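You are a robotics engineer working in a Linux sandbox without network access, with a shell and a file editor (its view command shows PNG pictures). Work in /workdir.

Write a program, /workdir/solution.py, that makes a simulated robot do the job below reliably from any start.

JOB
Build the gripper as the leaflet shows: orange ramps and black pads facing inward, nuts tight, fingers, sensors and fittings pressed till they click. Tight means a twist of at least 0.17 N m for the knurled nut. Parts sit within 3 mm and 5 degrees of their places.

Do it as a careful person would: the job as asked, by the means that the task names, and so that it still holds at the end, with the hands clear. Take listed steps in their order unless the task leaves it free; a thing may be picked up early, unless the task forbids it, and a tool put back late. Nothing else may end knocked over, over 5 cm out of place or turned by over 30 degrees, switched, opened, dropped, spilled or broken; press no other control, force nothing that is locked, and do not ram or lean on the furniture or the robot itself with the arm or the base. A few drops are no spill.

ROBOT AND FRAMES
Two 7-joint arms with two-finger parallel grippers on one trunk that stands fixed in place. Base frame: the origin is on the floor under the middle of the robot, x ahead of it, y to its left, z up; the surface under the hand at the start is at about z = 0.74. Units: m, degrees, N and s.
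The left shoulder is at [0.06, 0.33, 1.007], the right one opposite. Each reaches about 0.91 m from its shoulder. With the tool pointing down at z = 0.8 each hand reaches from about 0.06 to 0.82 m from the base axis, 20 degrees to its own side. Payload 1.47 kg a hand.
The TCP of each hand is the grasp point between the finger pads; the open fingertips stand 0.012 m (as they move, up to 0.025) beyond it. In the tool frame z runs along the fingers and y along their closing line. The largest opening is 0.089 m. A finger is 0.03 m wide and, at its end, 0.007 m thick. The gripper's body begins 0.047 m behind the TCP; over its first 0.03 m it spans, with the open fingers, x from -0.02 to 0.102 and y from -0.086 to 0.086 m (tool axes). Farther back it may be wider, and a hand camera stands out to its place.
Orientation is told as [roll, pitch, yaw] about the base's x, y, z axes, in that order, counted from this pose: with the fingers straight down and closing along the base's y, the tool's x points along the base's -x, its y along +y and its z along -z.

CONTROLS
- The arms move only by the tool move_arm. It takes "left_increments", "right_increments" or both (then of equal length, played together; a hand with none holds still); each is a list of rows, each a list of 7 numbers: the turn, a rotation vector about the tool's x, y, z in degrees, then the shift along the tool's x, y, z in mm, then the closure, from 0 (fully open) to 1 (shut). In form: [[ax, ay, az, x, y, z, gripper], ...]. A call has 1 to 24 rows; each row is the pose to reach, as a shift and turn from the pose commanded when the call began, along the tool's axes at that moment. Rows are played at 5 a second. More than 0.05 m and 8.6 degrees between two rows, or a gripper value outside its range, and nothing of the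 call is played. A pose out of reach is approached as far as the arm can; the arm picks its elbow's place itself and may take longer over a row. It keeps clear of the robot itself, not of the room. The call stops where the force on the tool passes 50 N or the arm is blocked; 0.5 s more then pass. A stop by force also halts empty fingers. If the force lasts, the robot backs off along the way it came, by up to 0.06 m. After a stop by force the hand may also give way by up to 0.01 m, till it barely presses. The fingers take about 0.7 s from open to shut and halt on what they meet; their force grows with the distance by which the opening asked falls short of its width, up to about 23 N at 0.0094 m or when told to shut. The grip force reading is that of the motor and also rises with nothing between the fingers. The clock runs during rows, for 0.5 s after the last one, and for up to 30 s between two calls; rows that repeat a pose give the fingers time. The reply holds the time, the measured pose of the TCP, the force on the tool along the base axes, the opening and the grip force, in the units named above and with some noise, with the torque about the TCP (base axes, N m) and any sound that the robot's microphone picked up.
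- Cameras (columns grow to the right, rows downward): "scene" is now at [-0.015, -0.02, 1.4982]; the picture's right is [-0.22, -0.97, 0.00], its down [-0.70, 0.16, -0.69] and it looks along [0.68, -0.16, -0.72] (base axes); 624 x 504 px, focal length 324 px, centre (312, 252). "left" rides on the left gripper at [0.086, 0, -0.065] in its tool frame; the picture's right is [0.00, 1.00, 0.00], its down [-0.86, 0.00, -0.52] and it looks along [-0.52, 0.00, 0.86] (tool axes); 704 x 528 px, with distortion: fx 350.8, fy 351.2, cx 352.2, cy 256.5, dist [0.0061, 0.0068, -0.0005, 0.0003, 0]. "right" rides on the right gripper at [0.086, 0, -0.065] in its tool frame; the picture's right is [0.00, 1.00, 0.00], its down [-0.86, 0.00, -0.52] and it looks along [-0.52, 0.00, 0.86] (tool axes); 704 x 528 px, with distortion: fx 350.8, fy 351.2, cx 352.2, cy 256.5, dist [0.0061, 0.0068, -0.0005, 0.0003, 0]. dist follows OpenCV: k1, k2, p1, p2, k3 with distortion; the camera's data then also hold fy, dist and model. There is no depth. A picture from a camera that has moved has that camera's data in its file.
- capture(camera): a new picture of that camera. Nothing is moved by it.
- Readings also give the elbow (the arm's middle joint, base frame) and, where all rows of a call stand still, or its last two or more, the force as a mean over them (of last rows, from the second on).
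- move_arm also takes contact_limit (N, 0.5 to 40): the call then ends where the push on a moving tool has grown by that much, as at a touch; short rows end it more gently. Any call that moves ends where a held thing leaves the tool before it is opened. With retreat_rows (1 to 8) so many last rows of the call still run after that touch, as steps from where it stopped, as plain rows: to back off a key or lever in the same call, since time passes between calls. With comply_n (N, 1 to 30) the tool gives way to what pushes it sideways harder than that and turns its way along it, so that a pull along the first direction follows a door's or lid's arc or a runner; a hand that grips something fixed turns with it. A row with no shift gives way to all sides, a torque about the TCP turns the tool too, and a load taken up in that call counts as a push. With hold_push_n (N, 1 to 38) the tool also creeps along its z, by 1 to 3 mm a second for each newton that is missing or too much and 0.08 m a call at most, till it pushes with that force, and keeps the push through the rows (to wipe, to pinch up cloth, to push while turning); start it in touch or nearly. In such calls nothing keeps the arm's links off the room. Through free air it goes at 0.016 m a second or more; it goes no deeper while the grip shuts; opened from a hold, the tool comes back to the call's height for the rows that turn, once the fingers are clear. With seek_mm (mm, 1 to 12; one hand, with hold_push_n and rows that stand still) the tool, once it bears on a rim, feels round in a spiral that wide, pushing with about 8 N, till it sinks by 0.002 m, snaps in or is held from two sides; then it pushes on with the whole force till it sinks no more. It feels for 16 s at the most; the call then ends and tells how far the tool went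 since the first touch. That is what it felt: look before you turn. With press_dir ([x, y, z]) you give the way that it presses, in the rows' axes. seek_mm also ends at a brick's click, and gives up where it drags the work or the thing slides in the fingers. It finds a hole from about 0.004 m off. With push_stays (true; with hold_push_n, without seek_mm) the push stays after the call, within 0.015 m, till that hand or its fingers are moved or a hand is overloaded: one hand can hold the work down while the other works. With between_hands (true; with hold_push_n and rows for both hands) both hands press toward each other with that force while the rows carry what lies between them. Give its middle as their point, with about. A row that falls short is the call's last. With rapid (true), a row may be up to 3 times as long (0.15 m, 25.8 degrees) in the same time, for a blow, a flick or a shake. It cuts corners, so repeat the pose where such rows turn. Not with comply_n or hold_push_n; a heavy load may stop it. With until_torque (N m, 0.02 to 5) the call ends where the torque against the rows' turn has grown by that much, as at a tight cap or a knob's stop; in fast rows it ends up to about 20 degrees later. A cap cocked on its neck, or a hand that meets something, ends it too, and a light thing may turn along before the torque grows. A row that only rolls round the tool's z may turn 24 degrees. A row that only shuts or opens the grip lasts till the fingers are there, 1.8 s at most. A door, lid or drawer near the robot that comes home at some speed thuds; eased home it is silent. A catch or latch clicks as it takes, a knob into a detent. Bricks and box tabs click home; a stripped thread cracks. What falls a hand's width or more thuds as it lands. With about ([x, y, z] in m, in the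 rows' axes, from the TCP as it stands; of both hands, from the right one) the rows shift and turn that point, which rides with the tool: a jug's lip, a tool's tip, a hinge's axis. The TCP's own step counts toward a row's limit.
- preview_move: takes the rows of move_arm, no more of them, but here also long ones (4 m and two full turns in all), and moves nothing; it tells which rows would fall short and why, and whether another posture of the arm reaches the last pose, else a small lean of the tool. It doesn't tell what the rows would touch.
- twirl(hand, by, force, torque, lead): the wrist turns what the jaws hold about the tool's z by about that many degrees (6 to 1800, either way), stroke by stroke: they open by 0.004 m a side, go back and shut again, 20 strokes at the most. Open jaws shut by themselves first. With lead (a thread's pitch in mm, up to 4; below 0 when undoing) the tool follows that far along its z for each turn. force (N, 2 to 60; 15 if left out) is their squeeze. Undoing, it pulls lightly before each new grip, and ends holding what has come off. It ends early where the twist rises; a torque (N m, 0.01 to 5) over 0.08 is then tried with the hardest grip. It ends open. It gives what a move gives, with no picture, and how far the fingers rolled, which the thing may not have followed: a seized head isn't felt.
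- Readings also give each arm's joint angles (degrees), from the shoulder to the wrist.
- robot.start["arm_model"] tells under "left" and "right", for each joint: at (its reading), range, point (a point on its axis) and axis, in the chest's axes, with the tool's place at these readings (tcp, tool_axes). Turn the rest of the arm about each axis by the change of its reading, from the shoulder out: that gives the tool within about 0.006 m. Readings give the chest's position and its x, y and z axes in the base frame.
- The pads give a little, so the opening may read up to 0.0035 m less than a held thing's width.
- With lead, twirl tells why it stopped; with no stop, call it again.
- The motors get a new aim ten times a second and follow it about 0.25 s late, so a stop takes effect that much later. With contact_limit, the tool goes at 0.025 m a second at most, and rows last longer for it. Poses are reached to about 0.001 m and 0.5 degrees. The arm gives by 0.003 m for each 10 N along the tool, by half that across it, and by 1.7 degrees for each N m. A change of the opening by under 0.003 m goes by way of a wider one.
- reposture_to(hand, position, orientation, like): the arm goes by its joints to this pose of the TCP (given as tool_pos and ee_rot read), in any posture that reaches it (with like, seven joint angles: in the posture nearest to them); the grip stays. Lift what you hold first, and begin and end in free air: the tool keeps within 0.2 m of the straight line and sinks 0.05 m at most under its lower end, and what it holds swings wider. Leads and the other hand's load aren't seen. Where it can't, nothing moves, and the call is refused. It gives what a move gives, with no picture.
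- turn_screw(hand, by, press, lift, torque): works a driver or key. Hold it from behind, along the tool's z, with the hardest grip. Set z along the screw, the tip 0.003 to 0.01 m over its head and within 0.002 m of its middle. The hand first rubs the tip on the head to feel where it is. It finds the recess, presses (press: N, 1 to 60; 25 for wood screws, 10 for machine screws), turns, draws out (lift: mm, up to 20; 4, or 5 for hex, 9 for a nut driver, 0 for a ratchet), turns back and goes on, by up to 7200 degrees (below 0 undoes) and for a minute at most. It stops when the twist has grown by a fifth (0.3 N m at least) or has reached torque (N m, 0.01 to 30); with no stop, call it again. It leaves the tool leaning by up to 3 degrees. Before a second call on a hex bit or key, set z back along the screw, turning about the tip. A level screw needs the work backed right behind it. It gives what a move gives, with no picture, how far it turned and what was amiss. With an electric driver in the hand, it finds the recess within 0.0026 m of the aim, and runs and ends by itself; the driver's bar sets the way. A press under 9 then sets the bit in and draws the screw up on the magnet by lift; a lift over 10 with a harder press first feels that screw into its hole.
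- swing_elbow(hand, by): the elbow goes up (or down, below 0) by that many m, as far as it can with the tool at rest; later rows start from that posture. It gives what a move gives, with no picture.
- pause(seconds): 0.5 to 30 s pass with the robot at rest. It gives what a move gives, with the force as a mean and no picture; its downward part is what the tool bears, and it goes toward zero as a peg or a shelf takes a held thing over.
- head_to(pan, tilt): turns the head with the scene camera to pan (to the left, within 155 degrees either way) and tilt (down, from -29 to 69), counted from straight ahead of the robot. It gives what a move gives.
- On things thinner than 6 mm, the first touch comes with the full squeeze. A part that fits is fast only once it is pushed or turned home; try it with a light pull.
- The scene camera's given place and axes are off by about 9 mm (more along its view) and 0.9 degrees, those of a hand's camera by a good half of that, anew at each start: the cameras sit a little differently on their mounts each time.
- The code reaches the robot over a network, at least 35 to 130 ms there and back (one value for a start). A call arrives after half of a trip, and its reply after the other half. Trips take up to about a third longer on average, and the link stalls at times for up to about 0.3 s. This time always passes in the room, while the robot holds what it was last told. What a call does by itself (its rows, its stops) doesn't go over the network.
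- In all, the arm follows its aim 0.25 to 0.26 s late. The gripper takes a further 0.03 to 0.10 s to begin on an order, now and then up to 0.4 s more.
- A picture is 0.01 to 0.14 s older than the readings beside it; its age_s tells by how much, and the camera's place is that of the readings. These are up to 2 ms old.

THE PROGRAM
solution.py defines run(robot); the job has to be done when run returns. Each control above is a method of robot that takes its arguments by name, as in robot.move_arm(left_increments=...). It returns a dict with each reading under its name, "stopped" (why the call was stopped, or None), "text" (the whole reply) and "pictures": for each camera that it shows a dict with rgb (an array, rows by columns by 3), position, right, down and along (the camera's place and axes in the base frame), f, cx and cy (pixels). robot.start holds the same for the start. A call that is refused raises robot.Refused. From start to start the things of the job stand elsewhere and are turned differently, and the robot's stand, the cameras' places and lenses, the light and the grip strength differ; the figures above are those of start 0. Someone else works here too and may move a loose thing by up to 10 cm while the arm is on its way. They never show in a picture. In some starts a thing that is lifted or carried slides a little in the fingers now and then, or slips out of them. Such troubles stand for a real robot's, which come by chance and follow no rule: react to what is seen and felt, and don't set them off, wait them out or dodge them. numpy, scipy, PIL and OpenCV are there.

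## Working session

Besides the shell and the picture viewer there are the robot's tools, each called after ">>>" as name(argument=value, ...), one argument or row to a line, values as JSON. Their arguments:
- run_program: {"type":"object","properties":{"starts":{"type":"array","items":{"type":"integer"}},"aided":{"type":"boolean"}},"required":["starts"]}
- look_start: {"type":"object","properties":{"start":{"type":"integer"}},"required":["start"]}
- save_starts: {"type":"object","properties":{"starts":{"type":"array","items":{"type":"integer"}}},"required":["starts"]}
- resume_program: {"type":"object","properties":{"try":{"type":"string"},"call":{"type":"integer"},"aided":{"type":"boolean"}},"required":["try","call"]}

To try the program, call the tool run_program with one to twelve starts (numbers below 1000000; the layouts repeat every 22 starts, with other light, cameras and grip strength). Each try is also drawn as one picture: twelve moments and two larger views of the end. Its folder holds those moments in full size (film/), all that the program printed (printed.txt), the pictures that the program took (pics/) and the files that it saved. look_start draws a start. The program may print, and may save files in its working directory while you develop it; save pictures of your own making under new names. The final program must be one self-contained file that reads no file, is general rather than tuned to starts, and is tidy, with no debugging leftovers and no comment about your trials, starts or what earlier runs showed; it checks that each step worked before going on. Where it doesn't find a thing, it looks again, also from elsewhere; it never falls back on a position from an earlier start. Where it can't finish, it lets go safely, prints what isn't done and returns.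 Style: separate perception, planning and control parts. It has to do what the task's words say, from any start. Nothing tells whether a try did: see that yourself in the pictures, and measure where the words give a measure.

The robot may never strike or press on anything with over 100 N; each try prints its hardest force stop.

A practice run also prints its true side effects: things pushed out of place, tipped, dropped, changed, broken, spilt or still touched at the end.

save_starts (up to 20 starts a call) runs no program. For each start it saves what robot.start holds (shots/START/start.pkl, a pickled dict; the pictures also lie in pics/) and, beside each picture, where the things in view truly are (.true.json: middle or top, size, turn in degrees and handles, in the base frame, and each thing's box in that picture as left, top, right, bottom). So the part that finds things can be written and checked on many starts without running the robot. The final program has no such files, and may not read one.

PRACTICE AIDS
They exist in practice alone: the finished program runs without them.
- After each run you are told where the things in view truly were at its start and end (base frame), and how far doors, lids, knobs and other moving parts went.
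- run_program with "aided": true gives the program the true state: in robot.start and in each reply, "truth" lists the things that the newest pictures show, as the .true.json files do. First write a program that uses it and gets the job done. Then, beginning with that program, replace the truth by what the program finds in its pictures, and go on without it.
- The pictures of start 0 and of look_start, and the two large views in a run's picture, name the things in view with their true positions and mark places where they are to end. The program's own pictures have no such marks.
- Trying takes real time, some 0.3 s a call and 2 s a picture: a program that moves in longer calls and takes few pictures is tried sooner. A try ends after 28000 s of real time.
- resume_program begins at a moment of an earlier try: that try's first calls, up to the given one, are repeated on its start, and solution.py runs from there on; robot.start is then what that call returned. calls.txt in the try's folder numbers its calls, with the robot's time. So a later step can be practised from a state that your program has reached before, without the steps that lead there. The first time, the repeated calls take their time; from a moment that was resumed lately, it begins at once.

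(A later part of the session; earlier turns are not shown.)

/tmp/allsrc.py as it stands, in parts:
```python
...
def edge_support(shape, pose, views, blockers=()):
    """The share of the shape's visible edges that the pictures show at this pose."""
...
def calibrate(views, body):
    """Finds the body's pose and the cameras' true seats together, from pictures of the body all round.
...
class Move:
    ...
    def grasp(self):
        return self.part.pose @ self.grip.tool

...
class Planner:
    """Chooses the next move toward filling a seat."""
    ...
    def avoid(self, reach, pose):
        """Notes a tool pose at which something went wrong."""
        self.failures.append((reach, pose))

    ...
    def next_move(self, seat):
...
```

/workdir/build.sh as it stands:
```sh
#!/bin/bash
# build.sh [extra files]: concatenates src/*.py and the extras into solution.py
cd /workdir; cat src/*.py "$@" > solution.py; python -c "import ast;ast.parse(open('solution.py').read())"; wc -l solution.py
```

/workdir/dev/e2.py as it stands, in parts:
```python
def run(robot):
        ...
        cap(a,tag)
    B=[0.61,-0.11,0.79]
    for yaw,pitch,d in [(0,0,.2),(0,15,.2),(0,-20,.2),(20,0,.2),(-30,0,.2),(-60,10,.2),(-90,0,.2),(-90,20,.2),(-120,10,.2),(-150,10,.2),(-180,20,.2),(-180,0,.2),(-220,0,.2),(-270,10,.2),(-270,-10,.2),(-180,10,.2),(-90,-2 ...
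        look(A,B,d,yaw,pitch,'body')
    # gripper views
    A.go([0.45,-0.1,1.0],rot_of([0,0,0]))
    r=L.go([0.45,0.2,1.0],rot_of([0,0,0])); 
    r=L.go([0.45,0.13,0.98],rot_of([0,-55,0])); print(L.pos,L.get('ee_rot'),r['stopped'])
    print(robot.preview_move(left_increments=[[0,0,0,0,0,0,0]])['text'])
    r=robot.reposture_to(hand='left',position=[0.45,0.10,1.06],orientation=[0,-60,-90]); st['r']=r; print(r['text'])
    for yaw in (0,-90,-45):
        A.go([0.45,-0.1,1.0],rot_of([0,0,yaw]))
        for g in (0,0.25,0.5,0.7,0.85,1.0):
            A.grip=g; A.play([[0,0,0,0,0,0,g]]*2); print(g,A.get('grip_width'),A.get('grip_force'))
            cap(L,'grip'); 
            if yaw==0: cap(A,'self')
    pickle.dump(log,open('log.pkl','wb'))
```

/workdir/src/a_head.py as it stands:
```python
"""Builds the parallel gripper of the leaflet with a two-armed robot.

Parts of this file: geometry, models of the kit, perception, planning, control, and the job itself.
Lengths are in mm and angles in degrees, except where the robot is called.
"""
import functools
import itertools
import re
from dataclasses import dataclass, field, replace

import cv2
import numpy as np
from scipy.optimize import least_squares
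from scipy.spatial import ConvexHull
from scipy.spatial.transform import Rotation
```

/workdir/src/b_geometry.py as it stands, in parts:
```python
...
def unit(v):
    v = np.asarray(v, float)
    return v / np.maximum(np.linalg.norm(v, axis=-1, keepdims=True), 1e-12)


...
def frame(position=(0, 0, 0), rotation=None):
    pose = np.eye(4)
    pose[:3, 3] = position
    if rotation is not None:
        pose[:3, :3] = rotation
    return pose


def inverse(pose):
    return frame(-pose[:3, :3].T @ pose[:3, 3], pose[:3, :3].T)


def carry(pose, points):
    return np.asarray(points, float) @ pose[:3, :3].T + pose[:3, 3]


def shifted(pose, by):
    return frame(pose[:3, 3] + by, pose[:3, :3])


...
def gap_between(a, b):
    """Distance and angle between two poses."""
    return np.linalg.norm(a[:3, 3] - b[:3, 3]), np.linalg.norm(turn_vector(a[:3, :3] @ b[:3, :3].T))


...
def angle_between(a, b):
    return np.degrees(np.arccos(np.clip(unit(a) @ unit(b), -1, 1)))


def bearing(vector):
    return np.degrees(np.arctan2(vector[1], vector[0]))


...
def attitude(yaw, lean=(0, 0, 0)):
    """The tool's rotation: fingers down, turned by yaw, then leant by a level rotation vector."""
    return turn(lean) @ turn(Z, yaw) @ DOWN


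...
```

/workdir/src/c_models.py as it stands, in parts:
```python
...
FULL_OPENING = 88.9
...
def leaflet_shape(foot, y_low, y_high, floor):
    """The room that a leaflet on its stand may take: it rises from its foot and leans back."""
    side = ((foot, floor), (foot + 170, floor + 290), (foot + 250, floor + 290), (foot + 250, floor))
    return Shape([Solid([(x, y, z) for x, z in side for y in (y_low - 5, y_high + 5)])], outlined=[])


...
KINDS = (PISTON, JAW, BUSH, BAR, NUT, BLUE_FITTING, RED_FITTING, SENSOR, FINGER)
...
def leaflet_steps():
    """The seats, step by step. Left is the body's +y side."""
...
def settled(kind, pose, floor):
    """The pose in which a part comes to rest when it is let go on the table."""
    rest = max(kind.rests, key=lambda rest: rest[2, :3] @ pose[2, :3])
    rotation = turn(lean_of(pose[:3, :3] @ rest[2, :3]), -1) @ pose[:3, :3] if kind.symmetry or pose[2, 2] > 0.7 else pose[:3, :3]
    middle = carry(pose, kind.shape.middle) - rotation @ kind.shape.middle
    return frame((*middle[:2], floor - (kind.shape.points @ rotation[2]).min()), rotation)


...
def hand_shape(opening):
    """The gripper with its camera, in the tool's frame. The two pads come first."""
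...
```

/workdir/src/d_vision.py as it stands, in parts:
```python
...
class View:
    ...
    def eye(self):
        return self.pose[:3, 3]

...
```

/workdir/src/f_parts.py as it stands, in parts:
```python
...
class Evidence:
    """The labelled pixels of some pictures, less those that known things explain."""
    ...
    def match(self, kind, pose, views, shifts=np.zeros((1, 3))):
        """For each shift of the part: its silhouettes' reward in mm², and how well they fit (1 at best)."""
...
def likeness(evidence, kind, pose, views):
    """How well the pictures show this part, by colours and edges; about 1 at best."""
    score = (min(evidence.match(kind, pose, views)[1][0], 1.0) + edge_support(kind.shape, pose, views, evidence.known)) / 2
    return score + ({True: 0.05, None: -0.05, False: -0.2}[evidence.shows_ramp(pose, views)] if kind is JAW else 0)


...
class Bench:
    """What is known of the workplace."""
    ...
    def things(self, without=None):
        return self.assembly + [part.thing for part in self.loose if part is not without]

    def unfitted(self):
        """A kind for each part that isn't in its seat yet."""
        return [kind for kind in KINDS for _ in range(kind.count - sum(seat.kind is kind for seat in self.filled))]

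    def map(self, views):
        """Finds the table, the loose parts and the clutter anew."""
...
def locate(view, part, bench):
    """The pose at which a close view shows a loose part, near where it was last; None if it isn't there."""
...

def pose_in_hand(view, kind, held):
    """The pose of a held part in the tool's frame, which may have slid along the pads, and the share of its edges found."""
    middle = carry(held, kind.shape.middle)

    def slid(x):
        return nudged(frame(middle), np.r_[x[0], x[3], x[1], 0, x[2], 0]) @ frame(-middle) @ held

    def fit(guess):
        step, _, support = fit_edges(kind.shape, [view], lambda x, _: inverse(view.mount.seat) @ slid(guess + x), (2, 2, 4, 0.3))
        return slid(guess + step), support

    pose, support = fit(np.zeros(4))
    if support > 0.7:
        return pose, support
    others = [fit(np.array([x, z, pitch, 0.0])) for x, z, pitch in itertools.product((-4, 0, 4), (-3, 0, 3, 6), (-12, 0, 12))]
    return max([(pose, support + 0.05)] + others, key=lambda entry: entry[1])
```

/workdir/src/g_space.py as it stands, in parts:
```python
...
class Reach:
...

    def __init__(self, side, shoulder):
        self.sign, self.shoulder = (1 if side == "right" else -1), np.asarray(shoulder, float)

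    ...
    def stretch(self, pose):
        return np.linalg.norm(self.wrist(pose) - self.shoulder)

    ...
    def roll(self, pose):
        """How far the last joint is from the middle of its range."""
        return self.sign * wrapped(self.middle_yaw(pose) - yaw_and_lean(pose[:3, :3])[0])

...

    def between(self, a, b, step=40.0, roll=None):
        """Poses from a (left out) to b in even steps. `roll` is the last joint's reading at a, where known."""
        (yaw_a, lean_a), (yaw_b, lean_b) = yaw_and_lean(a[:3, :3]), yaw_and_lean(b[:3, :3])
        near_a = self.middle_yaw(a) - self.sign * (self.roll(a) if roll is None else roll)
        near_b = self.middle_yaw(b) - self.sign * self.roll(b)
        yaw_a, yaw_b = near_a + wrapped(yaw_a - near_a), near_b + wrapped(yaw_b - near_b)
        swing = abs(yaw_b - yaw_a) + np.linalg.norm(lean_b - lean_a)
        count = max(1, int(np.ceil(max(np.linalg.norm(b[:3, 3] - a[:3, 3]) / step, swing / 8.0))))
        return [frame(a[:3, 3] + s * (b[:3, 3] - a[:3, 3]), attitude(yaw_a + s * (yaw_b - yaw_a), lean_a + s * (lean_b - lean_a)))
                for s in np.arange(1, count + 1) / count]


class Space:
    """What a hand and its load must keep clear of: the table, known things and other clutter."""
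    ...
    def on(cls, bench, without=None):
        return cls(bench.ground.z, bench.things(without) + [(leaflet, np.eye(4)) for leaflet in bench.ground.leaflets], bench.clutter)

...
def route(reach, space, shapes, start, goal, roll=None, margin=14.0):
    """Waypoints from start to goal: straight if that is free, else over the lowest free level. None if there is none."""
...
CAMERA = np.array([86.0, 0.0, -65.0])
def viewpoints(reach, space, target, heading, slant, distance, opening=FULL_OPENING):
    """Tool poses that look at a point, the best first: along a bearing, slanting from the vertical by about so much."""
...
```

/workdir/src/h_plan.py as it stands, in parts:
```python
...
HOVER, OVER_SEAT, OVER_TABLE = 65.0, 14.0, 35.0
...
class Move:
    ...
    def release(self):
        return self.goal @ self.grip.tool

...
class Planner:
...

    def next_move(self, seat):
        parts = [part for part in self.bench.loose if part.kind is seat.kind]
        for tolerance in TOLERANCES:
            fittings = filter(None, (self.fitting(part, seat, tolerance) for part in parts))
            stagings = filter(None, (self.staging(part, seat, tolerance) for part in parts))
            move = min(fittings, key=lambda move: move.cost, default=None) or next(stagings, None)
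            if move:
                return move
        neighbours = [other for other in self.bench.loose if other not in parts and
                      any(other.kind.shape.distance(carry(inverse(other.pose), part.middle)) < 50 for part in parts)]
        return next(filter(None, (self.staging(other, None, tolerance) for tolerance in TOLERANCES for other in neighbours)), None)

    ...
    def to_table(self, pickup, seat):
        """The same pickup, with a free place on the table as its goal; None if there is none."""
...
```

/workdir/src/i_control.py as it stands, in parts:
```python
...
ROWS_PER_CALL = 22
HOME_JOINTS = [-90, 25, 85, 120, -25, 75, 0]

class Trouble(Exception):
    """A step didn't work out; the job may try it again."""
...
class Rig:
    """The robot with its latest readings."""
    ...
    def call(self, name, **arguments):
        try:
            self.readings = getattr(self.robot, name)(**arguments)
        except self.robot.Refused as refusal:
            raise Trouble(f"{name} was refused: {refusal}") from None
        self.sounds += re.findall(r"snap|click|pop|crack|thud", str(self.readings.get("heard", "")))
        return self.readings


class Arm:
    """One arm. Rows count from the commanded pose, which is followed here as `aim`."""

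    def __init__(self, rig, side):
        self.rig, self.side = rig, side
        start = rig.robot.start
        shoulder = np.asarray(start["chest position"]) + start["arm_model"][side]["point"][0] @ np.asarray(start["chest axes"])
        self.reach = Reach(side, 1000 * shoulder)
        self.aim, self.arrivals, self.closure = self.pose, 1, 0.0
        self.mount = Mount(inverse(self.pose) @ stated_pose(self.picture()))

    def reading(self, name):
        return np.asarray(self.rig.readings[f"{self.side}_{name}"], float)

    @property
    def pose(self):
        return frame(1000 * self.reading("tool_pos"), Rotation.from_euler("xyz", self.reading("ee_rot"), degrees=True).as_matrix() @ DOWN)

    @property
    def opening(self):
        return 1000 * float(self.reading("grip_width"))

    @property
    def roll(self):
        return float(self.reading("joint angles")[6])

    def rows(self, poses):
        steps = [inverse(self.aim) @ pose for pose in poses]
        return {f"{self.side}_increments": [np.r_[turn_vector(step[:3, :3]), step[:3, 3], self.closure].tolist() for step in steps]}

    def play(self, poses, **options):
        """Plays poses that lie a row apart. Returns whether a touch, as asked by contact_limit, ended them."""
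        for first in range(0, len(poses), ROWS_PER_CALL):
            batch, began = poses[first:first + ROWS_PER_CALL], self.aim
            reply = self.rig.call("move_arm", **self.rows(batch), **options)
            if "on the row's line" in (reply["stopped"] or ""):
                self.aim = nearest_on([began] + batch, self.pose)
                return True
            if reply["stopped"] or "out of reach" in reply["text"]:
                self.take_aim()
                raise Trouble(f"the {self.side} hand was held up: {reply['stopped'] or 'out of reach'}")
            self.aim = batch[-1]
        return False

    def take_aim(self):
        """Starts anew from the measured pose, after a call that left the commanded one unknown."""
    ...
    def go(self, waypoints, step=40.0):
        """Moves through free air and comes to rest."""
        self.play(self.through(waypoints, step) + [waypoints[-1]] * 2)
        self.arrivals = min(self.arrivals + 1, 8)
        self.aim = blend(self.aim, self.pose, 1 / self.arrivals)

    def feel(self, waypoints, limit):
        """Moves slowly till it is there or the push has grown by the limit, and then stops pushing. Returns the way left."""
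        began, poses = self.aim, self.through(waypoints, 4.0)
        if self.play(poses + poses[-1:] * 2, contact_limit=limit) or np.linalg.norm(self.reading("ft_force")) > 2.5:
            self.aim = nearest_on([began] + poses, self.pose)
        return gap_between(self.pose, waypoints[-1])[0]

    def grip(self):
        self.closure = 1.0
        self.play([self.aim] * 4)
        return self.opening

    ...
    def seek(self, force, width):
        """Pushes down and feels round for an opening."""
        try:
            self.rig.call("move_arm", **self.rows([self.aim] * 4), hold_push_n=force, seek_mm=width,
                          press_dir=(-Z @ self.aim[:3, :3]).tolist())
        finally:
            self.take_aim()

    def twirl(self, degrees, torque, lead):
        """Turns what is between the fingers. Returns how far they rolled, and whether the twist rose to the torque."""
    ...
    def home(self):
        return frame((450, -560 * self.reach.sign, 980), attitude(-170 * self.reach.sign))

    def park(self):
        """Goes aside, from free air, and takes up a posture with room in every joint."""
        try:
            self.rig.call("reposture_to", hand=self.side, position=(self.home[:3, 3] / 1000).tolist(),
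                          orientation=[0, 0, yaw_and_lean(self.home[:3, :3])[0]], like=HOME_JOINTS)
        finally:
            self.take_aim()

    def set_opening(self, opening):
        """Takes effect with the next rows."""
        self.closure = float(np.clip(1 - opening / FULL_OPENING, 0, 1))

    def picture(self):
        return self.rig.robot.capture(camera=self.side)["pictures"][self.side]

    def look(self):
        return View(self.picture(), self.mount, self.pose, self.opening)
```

>>> run_program(
  starts=[7,17,3,12],
  aided=true,
)

```text
start 7: the program ran to its end; ended at 10 s after 6 calls; force stops 0; side effects: none; picture: runs/019_start7/film.png
truly, at the start (base frame, m): brass piston middle [0.476, 0.085, 0.752], turned 53.0 degrees; guide bar middle [0.478, -0.128, 0.757], turned -99.0 degrees; sliding jaw middle [0.683, 0.008, 0.758], turned 23.0 degrees; spacer bush middle [0.678, -0.05, 0.748], turned -141.0 degrees; sliding jaw middle [0.526, -0.357, 0.758], turned 57.0 degrees; spacer bush middle [0.55, -0.224, 0.748], turned -173.0 degrees; gripper finger middle [0.75, -0.122, 0.766], turned -70.0 degrees; knurled nut middle [0.462, 0.024, 0.748], turned -131.0 degrees; jaw sensor middle [0.547, -0.112, 0.754], turned -86.0 degrees; blue air fitting middle [0.508, 0.038, 0.753], turned 49.0 degrees; gripper finger middle [0.742, -0.332, 0.766], turned -166.0 degrees; knurled nut middle [0.701, -0.141, 0.748], turned 100.0 degrees; jaw sensor middle [0.689, -0.302, 0.754], turned 63.0 degrees; red air fitting middle [0.501, -0.255, 0.753], turned 40.0 degrees; yellow fuse plug middle [0.55, -0.51, 0.753], turned -90.0 degrees; blue relay middle [0.62, -0.51, 0.76], turned -90.0 degrees
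truly, at the end (base frame, m): brass piston middle [0.476, 0.085, 0.752], turned 53.0 degrees; guide bar middle [0.478, -0.128, 0.757], turned -99.0 degrees; sliding jaw middle [0.683, 0.008, 0.758], turned 23.0 degrees; spacer bush middle [0.678, -0.05, 0.748], turned -141.0 degrees; sliding jaw middle [0.526, -0.357, 0.758], turned 57.0 degrees; spacer bush middle [0.55, -0.224, 0.748], turned -173.0 degrees; gripper finger middle [0.75, -0.122, 0.766], turned -70.0 degrees; knurled nut middle [0.462, 0.024, 0.748], turned -131.0 degrees; jaw sensor middle [0.547, -0.112, 0.754], turned -86.0 degrees; blue air fitting middle [0.508, 0.038, 0.753], turned 49.0 degrees; gripper finger middle [0.742, -0.332, 0.766], turned -166.0 degrees; knurled nut middle [0.701, -0.141, 0.748], turned 100.0 degrees; jaw sensor middle [0.689, -0.302, 0.754], turned 63.0 degrees; red air fitting middle [0.501, -0.255, 0.753], turned 40.0 degrees; brown fuse plug middle [0.485, -0.57, 0.753], turned -90.0 degrees; red fuse plug middle [0.55, -0.57, 0.753], turned -90.0 degrees
[[-175.0, 175.0], [-116.0, 118.0], [-175.0, 175.0], [-3.0, 181.0], [-175.0, 175.0], [-95.0, 178.0], [-175.0, 175.0]]
left [  51.7  -10.1  -23.   119.2   -4.2   70.1 -149.6] -> [-125.1   22.3  103.2  118.   -23.3   69.2  -22.2] (np.float64(0.7549834435271413), np.float64(0.14142134726242672)) None 4.6
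right [  91.   -46.8  -56.2  123.7  -37.3   87.6 -132.7] -> [-124.9   22.3  102.9  117.8  -23.    69.   -22.3] (np.float64(0.4472135955000088), np.float64(0.2828426406755664)) None 5.1
{'stopped': None, 'text': 'every row is in reach', 'every row is in reach': ''}
{'stopped': None, 'text': 'right hand would fall short: row 2 (row 2: the arm is stretched; short by 0.225 m and 15.0 degrees; no clear posture reaches the last pose from here)', 'right hand would fall short': 'row 2 (row 2: the arm is stretched; short by 0.225 m and 15.0 degrees; no clear posture reaches the last pose from here)'}

start 17: the program ran to its end; ended at 9 s after 6 calls; force stops 0; side effects: none; picture: runs/019_start17/film.png
truly, at the start (base frame, m): brass piston middle [0.593, 0.236, 0.752], turned -42.0 degrees; guide bar middle [0.526, -0.072, 0.752], turned -67.0 degrees; sliding jaw middle [0.731, 0.185, 0.758], turned -85.0 degrees; spacer bush middle [0.623, -0.108, 0.748], turned 38.0 degrees; sliding jaw middle [0.776, -0.167, 0.758], turned -23.0 degrees; spacer bush middle [0.661, -0.152, 0.748], turned -139.0 degrees; gripper finger middle [0.512, 0.24, 0.766], turned -112.0 degrees; knurled nut middle [0.803, 0.205, 0.748], turned 72.0 degrees; jaw sensor middle [0.719, 0.098, 0.754], turned -131.0 degrees; blue air fitting middle [0.646, 0.164, 0.753], turned 63.0 degrees; gripper finger middle [0.809, 0.012, 0.766], turned 110.0 degrees; knurled nut middle [0.759, -0.037, 0.748], turned 136.0 degrees; jaw sensor middle [0.687, 0.155, 0.754], turned -33.0 degrees; red air fitting middle [0.715, -0.321, 0.753], turned -100.0 degrees; retaining bar middle [0.535, -0.61, 0.761], turned -90.0 degrees; brown fuse plug middle [0.535, -0.42, 0.753], turned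 -90.0 degrees
truly, at the end (base frame, m): brass piston middle [0.593, 0.236, 0.752], turned -42.0 degrees; guide bar middle [0.526, -0.072, 0.752], turned -67.0 degrees; sliding jaw middle [0.731, 0.185, 0.758], turned -85.0 degrees; spacer bush middle [0.623, -0.108, 0.748], turned 38.0 degrees; sliding jaw middle [0.776, -0.167, 0.758], turned -23.0 degrees; spacer bush middle [0.661, -0.152, 0.748], turned -139.0 degrees; gripper finger middle [0.512, 0.24, 0.766], turned -112.0 degrees; knurled nut middle [0.803, 0.205, 0.748], turned 72.0 degrees; jaw sensor middle [0.719, 0.098, 0.754], turned -131.0 degrees; blue air fitting middle [0.646, 0.164, 0.753], turned 63.0 degrees; gripper finger middle [0.809, 0.012, 0.766], turned 110.0 degrees; knurled nut middle [0.759, -0.037, 0.748], turned 136.0 degrees; jaw sensor middle [0.687, 0.155, 0.754], turned -33.0 degrees; red air fitting middle [0.715, -0.321, 0.753], turned -100.0 degrees; retaining bar middle [0.535, -0.61, 0.761], turned -90.0 degrees; brown fuse plug middle [0.535, -0.42, 0.753], turned -90.0 degrees
[[-175.0, 175.0], [-116.0, 118.0], [-175.0, 175.0], [-3.0, 181.0], [-175.0, 175.0], [-95.0, 178.0], [-175.0, 175.0]]
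left [  81.8  -44.   -46.4  124.8  -30.3   89.  -134.7] -> [-125.    22.4  103.3  117.9  -23.6   69.2  -22. ] (np.float64(0.45825756949553936), np.float64(0.24502017006511093)) None 5.1
right [-47.1 -14.5  12.3 106.1   3.1  88.1 144.7] -> [-125.    22.3  103.2  117.9  -23.4   69.1  -22.2] (np.float64(0.2449489742783503), np.float64(0.14142134726242675)) None 4.0
{'stopped': None, 'text': 'every row is in reach', 'every row is in reach': ''}
{'stopped': None, 'text': 'right hand would fall short: row 2 (row 2: the arm is stretched; short by 0.227 m and 14.0 degrees; no clear posture reaches the last pose from here)', 'right hand would fall short': 'row 2 (row 2: the arm is stretched; short by 0.227 m and 14.0 degrees; no clear posture reaches the last pose from here)'}

start 3: the program ran to its end; ended at 9 s after 6 calls; force stops 0; side effects: none; picture: runs/019_start3/film.png
truly, at the start (base frame, m): brass piston middle [0.464, 0.105, 0.752], turned -66.0 degrees; guide bar middle [0.526, 0.003, 0.743], turned -88.0 degrees; sliding jaw middle [0.51, 0.167, 0.758], turned -103.0 degrees; spacer bush middle [0.699, -0.178, 0.748], turned 8.0 degrees; sliding jaw middle [0.67, -0.102, 0.758], turned -127.0 degrees; spacer bush middle [0.731, -0.014, 0.748], turned 63.0 degrees; gripper finger middle [0.706, 0.084, 0.766], turned -48.0 degrees; knurled nut middle [0.611, -0.093, 0.748], turned 171.0 degrees; jaw sensor middle [0.595, 0.146, 0.754], turned 132.0 degrees; blue air fitting middle [0.459, 0.226, 0.753], turned -165.0 degrees; gripper finger middle [0.588, -0.217, 0.766], turned -1.0 degrees; knurled nut middle [0.723, -0.069, 0.748], turned 64.0 degrees; jaw sensor middle [0.729, 0.028, 0.754], turned 122.0 degrees; red air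 fitting middle [0.591, -0.179, 0.753], turned 53.0 degrees; yellow fuse plug middle [0.55, -0.36, 0.753], turned -90.0 degrees; brown fuse plug middle [0.485, -0.42, 0.753], turned -90.0 degrees
truly, at the end (base frame, m): brass piston middle [0.464, 0.105, 0.752], turned -66.0 degrees; guide bar middle [0.526, 0.003, 0.743], turned -88.0 degrees; sliding jaw middle [0.51, 0.167, 0.758], turned -103.0 degrees; spacer bush middle [0.699, -0.178, 0.748], turned 8.0 degrees; sliding jaw middle [0.67, -0.102, 0.758], turned -127.0 degrees; spacer bush middle [0.731, -0.014, 0.748], turned 63.0 degrees; gripper finger middle [0.706, 0.084, 0.766], turned -48.0 degrees; knurled nut middle [0.611, -0.093, 0.748], turned 171.0 degrees; jaw sensor middle [0.595, 0.146, 0.754], turned 132.0 degrees; blue air fitting middle [0.459, 0.226, 0.753], turned -165.0 degrees; gripper finger middle [0.588, -0.217, 0.766], turned -1.0 degrees; knurled nut middle [0.723, -0.069, 0.748], turned 64.0 degrees; jaw sensor middle [0.729, 0.028, 0.754], turned 122.0 degrees; red air fitting middle [0.591, -0.179, 0.753], turned 53.0 degrees; retaining bar middle [0.485, -0.61, 0.761], turned -90.0 degrees; brown fuse plug middle [0.485, -0.42, 0.753], turned -90.0 degrees
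[[-175.0, 175.0], [-116.0, 118.0], [-175.0, 175.0], [-3.0, 181.0], [-175.0, 175.0], [-95.0, 178.0], [-175.0, 175.0]]
left [  36.2  -23.4  -14.9  116.8   -5.9   85.9 -157.2] -> [-125.4   22.1  103.4  118.1  -23.3   68.8  -22.1] (np.float64(0.37416573867746405), np.float64(0.3001162312281805)) None 4.2
right [  83.   -21.6  -49.9  118.5  -16.8   76.3 -140.7] -> [-124.9   21.9  102.9  117.8  -22.9   69.1  -22.4] (np.float64(0.43588989435408826), np.float64(0.14142134726243152)) None 4.9
{'stopped': None, 'text': 'every row is in reach', 'every row is in reach': ''}
{'stopped': None, 'text': 'right hand would fall short: row 2 (row 2: the arm is stretched; short by 0.226 m and 15.0 degrees; no clear posture reaches the last pose from here)', 'right hand would fall short': 'row 2 (row 2: the arm is stretched; short by 0.226 m and 15.0 degrees; no clear posture reaches the last pose from here)'}

start 12: the program ran to its end; ended at 9 s after 6 calls; force stops 0; side effects: none; picture: runs/019_start12/film.png
truly, at the start (base frame, m): brass piston middle [0.633, -0.063, 0.752], turned 0.0 degrees; guide bar middle [0.478, 0.044, 0.757], turned -88.0 degrees; sliding jaw middle [0.522, -0.105, 0.758], turned -24.0 degrees; spacer bush middle [0.708, 0.272, 0.748], turned -139.0 degrees; sliding jaw middle [0.485, 0.185, 0.758], turned 55.0 degrees; spacer bush middle [0.67, 0.181, 0.748], turned 109.0 degrees; gripper finger middle [0.621, 0.199, 0.766], turned 10.0 degrees; knurled nut middle [0.431, 0.201, 0.748], turned -172.0 degrees; jaw sensor middle [0.555, 0.086, 0.754], turned -111.0 degrees; blue air fitting middle [0.772, 0.119, 0.753], turned 107.0 degrees; gripper finger middle [0.724, 0.181, 0.766], turned -90.0 degrees; knurled nut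 middle [0.715, 0.068, 0.748], turned 128.0 degrees; jaw sensor middle [0.734, -0.046, 0.754], turned 90.0 degrees; red air fitting middle [0.576, -0.065, 0.753], turned 119.0 degrees
truly, at the end (base frame, m): brass piston middle [0.633, -0.063, 0.752], turned 0.0 degrees; guide bar middle [0.478, 0.044, 0.757], turned -88.0 degrees; sliding jaw middle [0.522, -0.105, 0.758], turned -24.0 degrees; spacer bush middle [0.708, 0.272, 0.748], turned -139.0 degrees; sliding jaw middle [0.485, 0.185, 0.758], turned 55.0 degrees; spacer bush middle [0.67, 0.181, 0.748], turned 109.0 degrees; gripper finger middle [0.621, 0.199, 0.766], turned 10.0 degrees; knurled nut middle [0.431, 0.201, 0.748], turned -172.0 degrees; jaw sensor middle [0.555, 0.086, 0.754], turned -111.0 degrees; blue air fitting middle [0.772, 0.119, 0.753], turned 107.0 degrees; gripper finger middle [0.724, 0.181, 0.766], turned -90.0 degrees; knurled nut middle [0.715, 0.068, 0.748], turned 128.0 degrees; red air fitting middle [0.576, -0.065, 0.753], turned 119.0 degrees; retaining bar middle [0.485, -0.56, 0.761], turned -90.0 degrees; brown fuse plug middle [0.485, -0.37, 0.753], turned -90.0 degrees; red fuse plug middle [0.55, -0.37, 0.753], turned -90.0 degrees
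[[-175.0, 175.0], [-116.0, 118.0], [-175.0, 175.0], [-3.0, 181.0], [-175.0, 175.0], [-95.0, 178.0], [-175.0, 175.0]]
left [  82.5  -41.8  -46.8  123.4  -29.2   88.3 -135. ] -> [-124.6   22.4  102.6  117.7  -23.2   69.2  -22.4] (np.float64(0.49999999999995454), np.float64(0.2828426406755564)) None 5.0
right [  47.4  -14.6   -9.   106.8   -2.3   87.6 -141.2] -> [-125.1   22.4  103.1  117.9  -23.2   69.   -22.4] (np.float64(0.10000000000002274), np.float64(0.1732554347692577)) None 4.1
{'stopped': None, 'text': 'every row is in reach', 'every row is in reach': ''}
{'stopped': None, 'text': 'right hand would fall short: row 2 (row 2: the arm is stretched; short by 0.227 m and 14.0 degrees; no clear posture reaches the last pose from here)', 'right hand would fall short': 'row 2 (row 2: the arm is stretched; short by 0.227 m and 14.0 degrees; no clear posture reaches the last pose from here)'}
```

```bash
cd /workdir; python - <<'E'
s=open('src/i_control.py').read()
s=s.replace("HOME_JOINTS = [-90, 25, 85, 120, -25, 75, 0]","HOME_JOINTS = [-125, 22, 103, 118, -23, 69, -22]")
s=s.replace('''    def park(self):
        """Goes aside, from free air, and takes up a posture with room in every joint."""''','''    @property
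    def parked(self):
        return gap_between(self.pose, self.home)[0] < 15

    @property
    def cramped(self):
        """Whether the shoulder has folded over or a joint nears the end of its range."""
        joints = self.reading("joint angles")
        return joints[1] < 3 or np.abs(joints[[0, 2, 4]]).max() > 150

    def shortfall(self, waypoints):
        """The first of these poses that the arm would fall short of; None if it reaches them all."""
        poses, ends = [self.aim], []
        for number, waypoint in enumerate(waypoints):
            steps = self.reach.between(poses[-1], waypoint, 1000, None if number else self.roll, 120)
            poses, ends = poses + steps, ends + [waypoint] * len(steps)
        try:
            row = re.search(r"fall short: rows? (\\d+)", self.rig.robot.preview_move(**self.rows(poses[1:]))["text"])
        except self.rig.robot.Refused:
            return None
        return ends[int(row.group(1)) - 1] if row else None

    def park(self):
        """Goes aside, from free air, and takes up a posture with room in every joint."""''')
open('src/i_control.py','w').write(s)
s=open('src/g_space.py').read()
s=s.replace("def between(self, a, b, step=40.0, roll=None):","def between(self, a, b, step=40.0, roll=None, twist=8.0):").replace("swing / 8.0","swing / twist")
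open('src/g_space.py','w').write(s)
E
cat > src/j_job.py <<'E'


# ======================================================================================================================
# The job
# ======================================================================================================================

TABLE_HEIGHT = 740.0
FIRST_LOOKS = (("right", 500, -80, -15), ("left", 500, 120, 15), ("right", 480, -330, -15), ("right", 400, -80, -15))

# Pictures for the right hand, mirrored for the left: the point looked at (from the body), bearing, slant and distance.
SURVEY = (((-110, -130, 0), 0, 15, 290), ((-15, 0, 54), -10, 40, 190), ((-40, -230, 0), -60, 25, 290), ((-15, 0, 54), -90, 5, 180),
          ((70, -130, 0), -170, 20, 270), ((-15, 0, 54), -180, 35, 180), ((-15, 0, 54), -270, 5, 180), ((0, -130, 0), -270, 30, 280))
SEARCH = (((-170, -60, 0), 0, 5, 260), ((-120, -280, 0), -30, 10, 260), ((130, -300, 0), -20, 30, 280), ((140, -80, 0), 0, 25, 250),
          ((0, -80, 10), -260, 45, 200), ((40, -30, 10), -190, 40, 210))

MOVES_PER_SEAT = 10
PITCH, THREAD, TORQUE = 1.0, 6.2, 0.23  # the nuts' pitch and their way on the studs in mm, and the twist to reach in N m


class Job:
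    """Fills the seats in the leaflet's order. After any trouble it clears the hands, looks again and plans anew."""

    def __init__(self, robot):
        self.rig = Rig(robot)
        self.arms = {arm.side: arm for arm in self.rig.arms}
        self.bench = self.planner = self.carried = None
        self.surveyed, self.done = False, []

    def build(self):
        for arm in self.rig.arms:
            arm.park()
        for seat in itertools.chain(*leaflet_steps()):
            for _ in range(MOVES_PER_SEAT):
                if seat in self.done:
                    break
                try:
                    self.advance(seat)
                except Trouble as trouble:
                    print(f"{seat.name}: {trouble}")
                    self.surveyed = False
                    self.clear_hands()
            if seat not in self.done:
                return

    def advance(self, seat):
        """Makes one move toward filling the seat."""
        if not self.surveyed:
            self.survey(seat)
        move = self.planner.next_move(seat)
        if move is None:
            raise Trouble("there is no way to take such a part")
        arm = self.ready(move.reach.side)
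        beyond = arm.shortfall([shifted(move.grasp, HOVER * move.way), move.grasp, shifted(move.release, move.rise * Z), move.release])
        if beyond is not None:
            self.planner.avoid(move.reach, beyond)
            return
        self.pick(arm, move)
        self.deliver(arm, move)

    # Getting about ----------------------------------------------------------------------------------------------------

    def space(self):
        """For moves among the parts; or, as long as they aren't mapped, well above them and short of the leaflet."""
        if self.surveyed:
            return Space.on(self.bench, self.carried and self.carried.part)
        if not self.bench:
            return Space(TABLE_HEIGHT + 90)
        x, y, z = self.bench.body[:3, 3]
        return Space(z + 90, self.bench.assembly + [(leaflet_shape(x + 165, y - 600, y + 600, z), np.eye(4))])

    def travel(self, arm, goal):
        shapes = [(hand_shape(round(max(arm.opening, arm.asked_opening))), np.eye(4))]
        if self.carried:
            shapes.append((self.carried.part.kind.shape, inverse(self.carried.grip.tool)))
        waypoints = route(arm.reach, self.space(), shapes, arm.aim, goal, arm.roll)
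        if waypoints is None:
            raise Trouble(f"the {arm.side} hand has no free way")
        arm.go(waypoints)

    def withdraw(self, arm):
        """Takes an empty hand up out of the work and parks it."""
        rise = TABLE_HEIGHT + 200 - arm.aim[2, 3]
        if rise > 0:
            first = shifted(arm.aim, min(rise, 40) * Z)
            inward = min(max(arm.reach.stretch(first) - 570, 0), 50) * unit((arm.reach.shoulder - first[:3, 3]) * (1, 1, 0))
            with contextlib.suppress(Trouble):
                arm.go([first, shifted(arm.aim, rise * Z + inward)])
        with contextlib.suppress(Trouble):
            arm.go([shifted(arm.aim, max(arm.home[2, 3] - arm.aim[2, 3], 0) * Z - 30 * X), arm.home])
        arm.park()
        if not arm.parked:
            raise Trouble(f"the {arm.side} arm didn't get out of the way")

    def ready(self, side):
        """That arm, in a good posture and with the other one out of its way."""
        for arm in self.rig.arms:
            if arm.cramped if arm.side == side else not arm.parked:
                self.withdraw(arm)
        return self.arms[side]

    def clear_hands(self):
        """Sets down what is held and parks both arms."""
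        for arm in self.rig.arms:
            if arm.holds and self.carried:
                with contextlib.suppress(Trouble):
                    self.put_aside(arm, self.carried)
            if not arm.parked:
                with contextlib.suppress(Trouble):
                    if arm.closure == 1.0:
                        arm.let_go(max(arm.opening + 8, 12))
                    self.carried = None
                    self.withdraw(arm)

    # Looking ----------------------------------------------------------------------------------------------------------

    def find_body(self):
        for side, x, y, yaw in FIRST_LOOKS:
            arm = self.ready(side)
            self.travel(arm, frame((x, y, TABLE_HEIGHT + 260), attitude(yaw)))
            body, support = find_body(arm.look(), TABLE_HEIGHT)
            if support > 0.45:
                return body
        raise Trouble("the gripper's body isn't in sight")

    def photograph(self, plan):
        views = []
        for side in sorted(self.arms, key=lambda side: self.arms[side].parked):
            arm, mirror = self.ready(side), self.arms[side].reach.sign
            arm.set_opening(FULL_OPENING)
            for point, heading, slant, distance in plan:
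                target = self.bench.body[:3, 3] + np.multiply(point, (1, mirror, 1))
                for pose in itertools.islice(viewpoints(arm.reach, self.space(), target, mirror * heading, slant, distance), 1):
                    try:
                        self.travel(arm, pose)
                        views.append(arm.look())
                    except Trouble:
                        self.withdraw(arm)
        return views

    def survey(self, seat):
        """Maps the bench; the first time, it also finds the body and where the cameras really sit."""
        if not self.planner:
            self.bench = None
            self.bench = Bench(self.find_body())
        views = self.photograph(SURVEY)
        if not self.planner:
            self.bench.body, agreeing = calibrate(views, self.bench.body)
            if len(agreeing) < 2 or min(agreeing.values()) < 3:
                raise Trouble("the pictures of the body don't agree")
            self.planner = Planner(self.bench, [arm.reach for arm in self.rig.arms])
        self.bench.map(views)
        if len(self.bench.loose) < len(self.bench.unfitted()):
            self.bench.map(views + self.photograph(SEARCH))
        if not any(part.kind is seat.kind for part in self.bench.loose):
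            raise Trouble("no such part is in sight")
        self.surveyed = True

    def relocate(self, arm, part):
        pose = locate(arm.look(), part, self.bench)
        if pose is None:
            raise Trouble("the part isn't where it was")
        part.pose = pose

    # Handling ---------------------------------------------------------------------------------------------------------

    def pick(self, arm, move):
        arm.set_opening(move.opening)
        self.travel(arm, shifted(move.grasp, HOVER * move.way))
        self.relocate(arm, move.part)
        if arm.feel([shifted(move.grasp, (HOVER - 12) * move.way), move.grasp], 4) > 2.5:
            self.planner.avoid(move.reach, move.grasp)
            arm.feel([shifted(move.grasp, HOVER * move.way)], 10)
            raise Trouble("the fingers met something on their way to the part")
        try:
            self.relocate(arm, move.part)
            if abs(arm.grip() - move.grip.width) > 3.5:
                self.planner.avoid(move.reach, move.grasp)
                arm.let_go(move.opening)
                raise Trouble("the fingers didn't close on the part")
        except Trouble:
            arm.feel([shifted(move.grasp, HOVER * move.way)], 10)
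            raise
        planned, middle = inverse(move.grip.tool), move.part.kind.shape.middle
        error = carry(inverse(arm.pose), move.part.middle) - carry(planned, middle)
        move.grip = replace(move.grip, tool=inverse(shifted(planned, error * (1, 0, 1))))
        self.carried = move
        if arm.feel([shifted(arm.aim, 3 * Z + 15 * move.way), shifted(arm.aim, HOVER * move.way)], 10) > 5:
            raise Trouble("the part doesn't come free")

    def check_load(self, arm, move):
        """Looks at the part in the hand. Returns whether it has slid, and takes that into the grip."""
        if abs(arm.opening - move.grip.width) > 3.5:
            raise Trouble("the part has slipped from its hold")
        kind, held = move.part.kind, inverse(move.grip.tool)
        seen, support = pose_in_hand(arm.look(), kind, held)
        shift = carry(seen, kind.shape.middle) - carry(held, kind.shape.middle)
        sight = unit(carry(held, kind.shape.middle) - CAMERA)
        slid = np.linalg.norm(np.cross(shift, sight)) > 0.9 or abs(shift @ sight) > 3.5 or gap_between(seen, held)[1] > 3
        if slid and support > 0.5:
            move.grip = replace(move.grip, tool=inverse(seen))
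        return slid

    def deliver(self, arm, move):
        self.travel(arm, shifted(move.release, move.rise * Z))
        if self.check_load(arm, move) and move.seat:
            self.put_aside(arm, move)
        elif move.seat:
            self.fit(arm, move)
        else:
            self.set_down(arm, move)

    def put_aside(self, arm, move):
        """Takes the part in the hand to a free place on the table."""
        clear = max(move.release[2, 3] + move.rise - arm.aim[2, 3], 0) if move.seat else 0
        if clear and np.linalg.norm(arm.aim[:2, 3] - move.release[:2, 3]) < 15:
            arm.feel([shifted(arm.aim, clear * Z)], 15)
        move = self.carried = self.planner.to_table(move, move.seat) or self.planner.to_table(move, None) or replace(move, goal=move.part.pose, seat=None)
        surveyed, self.surveyed = self.surveyed, True
        try:
            self.travel(arm, shifted(move.release, move.rise * Z))
            self.check_load(arm, move)
            self.set_down(arm, move)
        finally:
            self.surveyed = surveyed

    def set_down(self, arm, move):
        arm.feel([shifted(move.release, 15 * Z), shifted(move.release, -6 * Z)], 3)
        if arm.pose[2, 3] - move.release[2, 3] > 6:
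            raise Trouble("the place on the table isn't free")
        self.let_go(arm, move, HOVER)
        move.part.pose = settled(move.part.kind, move.goal, self.bench.ground.z)

    def let_go(self, arm, move, rise):
        arm.let_go(move.opening)
        self.carried = None
        arm.go([shifted(arm.aim, 10 * Z), shifted(arm.aim, rise * Z)], 15)

    def fit(self, arm, move):
        seat = move.seat
        self.rig.sounds.clear()
        self.insert(arm, move, THREAD if seat.fixing == "screw" else 0.0)
        if seat.fixing == "click":
            self.latch(arm, move)
        elif seat.fixing == "screw":
            self.screw_down(arm, move)
        self.let_go(arm, move, 35)
        self.bench.loose.remove(move.part)
        self.check_seat(arm, seat)
        self.bench.filled.append(seat)
        self.done.append(seat)

    def insert(self, arm, move, level):
        """Lowers the part till it rests so far above its seat: gently, then more firmly, then feeling round for the way."""
        def left():
            return arm.pose[2, 3] - move.release[2, 3] - level

        arm.go([shifted(move.release, (move.seat.depth + 4) * Z)], 8)
        for limit in (6, 12):
            arm.feel([shifted(move.release, (level - 1 - limit / 3) * Z)], limit)
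            if left() < 1.5:
                return
        for _ in range(2):
            arm.seek(10, 3)
            arm.feel([shifted(arm.aim, -(left() + 3) * Z)], 8)
            if left() < 1.5:
                return
        self.planner.avoid(move.reach, move.release)
        raise Trouble("the part doesn't go in")

    def latch(self, arm, move):
        """Presses the part till it clicks, or holds against a light pull."""
        for limit in (10, 15, 19):
            if self.rig.latched:
                return
            arm.feel([shifted(arm.aim, -(1 + limit / 2.2) * Z)], limit)
        if not self.rig.latched:
            height = arm.pose[2, 3]
            arm.feel([shifted(arm.aim, 2.5 * Z)], 3)
            if arm.pose[2, 3] > height + 1.2 or "pop" in self.rig.sounds:
                raise Trouble("the part doesn't click home")

    def screw_down(self, arm, move):
        """Turns the nut till the twist has risen twice running."""
        turned, stops = 0.0, 0
        while stops < 2:
            rolled, risen = arm.twirl(90 if stops else 720, TORQUE, PITCH)
            turned, stops = turned + rolled, stops + 1 if risen else 0
            if turned > 360 * (THREAD / PITCH + 4):
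                raise Trouble("the nut doesn't tighten")
            if stops < 2:
                arm.go([shifted(move.release, max(THREAD - turned / 360 * PITCH, 0) * Z)])
        if turned < 360 * (THREAD / PITCH - 1.5):
            raise Trouble("the nut binds before it is down")

    def check_seat(self, arm, seat):
        view = arm.look()
        if not shows_seated([view], seat, self.bench):
            raise Trouble("the part isn't seen in its seat")

    def finish(self):
        self.clear_hands()
        undone = [seat.name for seat in itertools.chain(*leaflet_steps()) if seat.name not in [done.name for done in self.done]]
        print("Not done: " + ", ".join(undone) if undone else "The gripper is built.")


def run(robot):
    job = Job(robot)
    try:
        job.build()
    except Trouble as trouble:
        print(trouble)
    job.finish()
E
python - <<'E'
import re
s=open('/workdir/src/a_head.py').read()
s=s.replace("import functools","import contextlib\nimport functools")
open('/workdir/src/a_head.py','w').write(s)
s=open('/workdir/src/i_control.py').read()
s=s.replace('''        return self.readings

''','''        return self.readings

    @property
    def latched(self):
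        """Whether the last latch that was heard took hold."""
        return [sound for sound in self.sounds if sound in ("snap", "click", "pop")][-1:] in (["snap"], ["click"])

''',1)
s=s.replace('''    def picture(self):''','''    @property
    def asked_opening(self):
        return (1 - self.closure) * FULL_OPENING

    def picture(self):''')
open('/workdir/src/i_control.py','w').write(s)
s=open('/workdir/src/g_space.py').read()
s=s.replace("self.sign, self.shoulder = (1 if","self.side, self.sign, self.shoulder = side, (1 if")
open('/workdir/src/g_space.py','w').write(s)
s=open('/workdir/src/f_parts.py').read()
s+='''

def shows_seated(views, seat, bench):
    """Whether the pictures show a part in this seat."""
    pose, others = bench.body @ seat.pose, [thing for thing, other in zip(bench.assembly, [None] + bench.filled) if other is not seat]
    return edge_support(seat.kind.shape, pose, views, others) > 0.1
'''
open('/workdir/src/f_parts.py','w').write(s)
E
cat > dev/trace.py <<'E'

import pickle,time,atexit
np.set_printoptions(precision=2,suppress=True,linewidth=220)
_LOG=open('trace.txt','w');_J=[];_PICS=[];_TAG=['']
def _say(*a):
    t=_J[0].rig.readings['time'] if _J else 0
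    print(f'{t:6.1f}',*a,file=_LOG,flush=True)
_print=print
def print(*a,**k):
    _print(*a,**k)
    if 'file' not in k: _say('>>>',*a)
def _wrap(owner,name,after=None,before=None):
    g=globals();f=getattr(owner,name) if owner else g[name]
    def w(*a,**k):
        if before: before(*a,**k)
        r=f(*a,**k)
        if after: after(r,*a,**k)
        return r
    if owner: setattr(owner,name,w)
    else: g[name]=w
def _rel(p): return p-_J[0].bench.body[:3,3]
def _picture(self):
    c=self.rig.robot.capture(camera=self.side);p=c['pictures'][self.side]
    _PICS.append(dict(tag=_TAG[0],side=self.side,pic={**p,'rgb':cv2.imencode('.png',p['rgb'])[1]},tool=self.pose,opening=self.opening,truth=c.get('truth'),time=c.get('time')))
    return p
Arm.picture=_picture
_wrap(Job,'__init__',after=lambda r,j,*a:_J.append(j))
def _call(r,rig,name,**k):
    side=k.get('hand') or ('left' if 'left_increments' in k else 'right');a=[x for x in getattr(rig,'arms',[]) if x.side==side][0];j=_J[0]
    opts={x:y for x,y in k.items() if x in('contact_limit','seek_mm','by','torque')};ref=''
    extra={x:y for x,y in r.items() if not x.startswith(('left_','right_','text','pict','truth','chest','head','time','stopped'))}
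    if j.carried: ref=' rel.goal '+str((a.pose-j.carried.release)[:3,3])
    if opts or extra or r['stopped'] or name!='move_arm':
        _say(f"     {side[0]} {name} {opts}{ref} F{a.reading('ft_force')} w{a.opening:.1f} g{a.reading('grip_force')} {(r['stopped'] or '').replace('the force on the tool changed by as much as was asked','TOUCH')[:150].split('; the commanded')[0]} {extra or ''}")
_wrap(Rig,'call',after=_call)
def _move(m,P,seat):
    if m is None: return
    _say(f"MOVE {seat.name}: {m.reach.side} {m.part.kind.name} at {_rel(m.part.middle)} up{m.part.pose[2,2]:.2f} w{m.grip.width:.0f}/{m.opening:.0f} lean{angle_between(m.grasp[:3,2],-Z):.0f} u{inverse(m.grip.tool)[0,3]:.0f} way{m.way} st{m.reach.stretch(m.grasp):.0f}/{m.reach.stretch(m.release):.0f} roll{m.reach.roll(m.grasp):.0f}/{m.reach.roll(m.release):.0f} -> {'seat' if m.seat else _rel(m.goal[:3,3])}")
_wrap(Planner,'next_move',after=_move)
_wrap(Planner,'avoid',after=lambda r,P,reach,pose:_say('  avoid',reach.side,_rel(pose[:3,3])))
def _loc(r,view,part,bench):
    ev=Evidence([view],bench.things(without=part));p=part.pose if r is None else r
    _PICS[-1].update(tag='locate',kind=KINDS.index(part.kind),pose=p)
    _say(f"   locate #{len(_PICS)-1} {'NONE' if r is None else ''} d{(p-part.pose)[:2,3]} a{gap_between(p,part.pose)[1]:.1f} like {likeness(ev,part.kind,p,[view]):.2f} edge {edge_support(part.kind.shape,p,[view],ev.known):.2f} j{_J[0].arms[_PICS[-1]['side']].reading('joint angles').round().astype(int)}")
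_wrap(None,'locate',after=_loc)
def _inh(r,view,kind,held):
    sh=carry(r[0],kind.shape.middle)-carry(held,kind.shape.middle);s=unit(carry(held,kind.shape.middle)-CAMERA)
    _PICS[-1].update(tag='held',kind=KINDS.index(kind),pose=view.tool@held)
    _say(f"   held #{len(_PICS)-1} {kind.name} shift{sh} across {np.linalg.norm(np.cross(sh,s)):.2f} along {sh@s:.2f} pitch {gap_between(r[0],held)[1]:.1f} support {r[1]:.2f} j{_J[0].arms[_PICS[-1]['side']].reading('joint angles').round().astype(int)}")
_wrap(None,'pose_in_hand',after=_inh)
def _seat(r,views,seat,bench):
    pose=bench.body@seat.pose;o=[t for t,x in zip(bench.assembly,[None]+bench.filled) if x is not seat]
    _PICS[-1].update(tag='seat',kind=KINDS.index(seat.kind),pose=pose,seat=seat.name)
    _say(f"   seated #{len(_PICS)-1} {seat.name} {r} edge",[round(float(edge_support(seat.kind.shape,shifted(pose,d*Z),views,o)),2) for d in(0,2,4,7)],f'colour {Evidence(views).match(seat.kind,pose,views)[1][0]:.2f}')
_wrap(None,'shows_seated',after=_seat)
_wrap(Arm,'grip',after=lambda r,a:_say(f"   grip {r:.1f} g{a.reading('grip_force')} F{a.reading('ft_force')}"))
_wrap(Bench,'map',after=lambda r,b,v:_say(f'MAP {len(v)} views (to #{len(_PICS)-1}) body {b.body[:3,3]} {bearing(b.body[:,0]):.2f}: {len(b.loose)}/{len(b.unfitted())}',[(p.kind.name,_rel(p.middle).round().tolist(),round(p.pose[2,2],2)) for p in b.loose if p.pose[2,2]<.99]))
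_run=run
def run(robot):
    t=time.time()
    try: _run(robot)
    finally:
        j=_J[0];pickle.dump((_PICS,[a.mount.seat for a in j.rig.arms],j.bench and j.bench.body),open('log.pkl','wb'));_print('real',round(time.time()-t),'cpu',round(time.process_time()))
E
./build.sh dev/trace.py
```

```text
1970 solution.py
```

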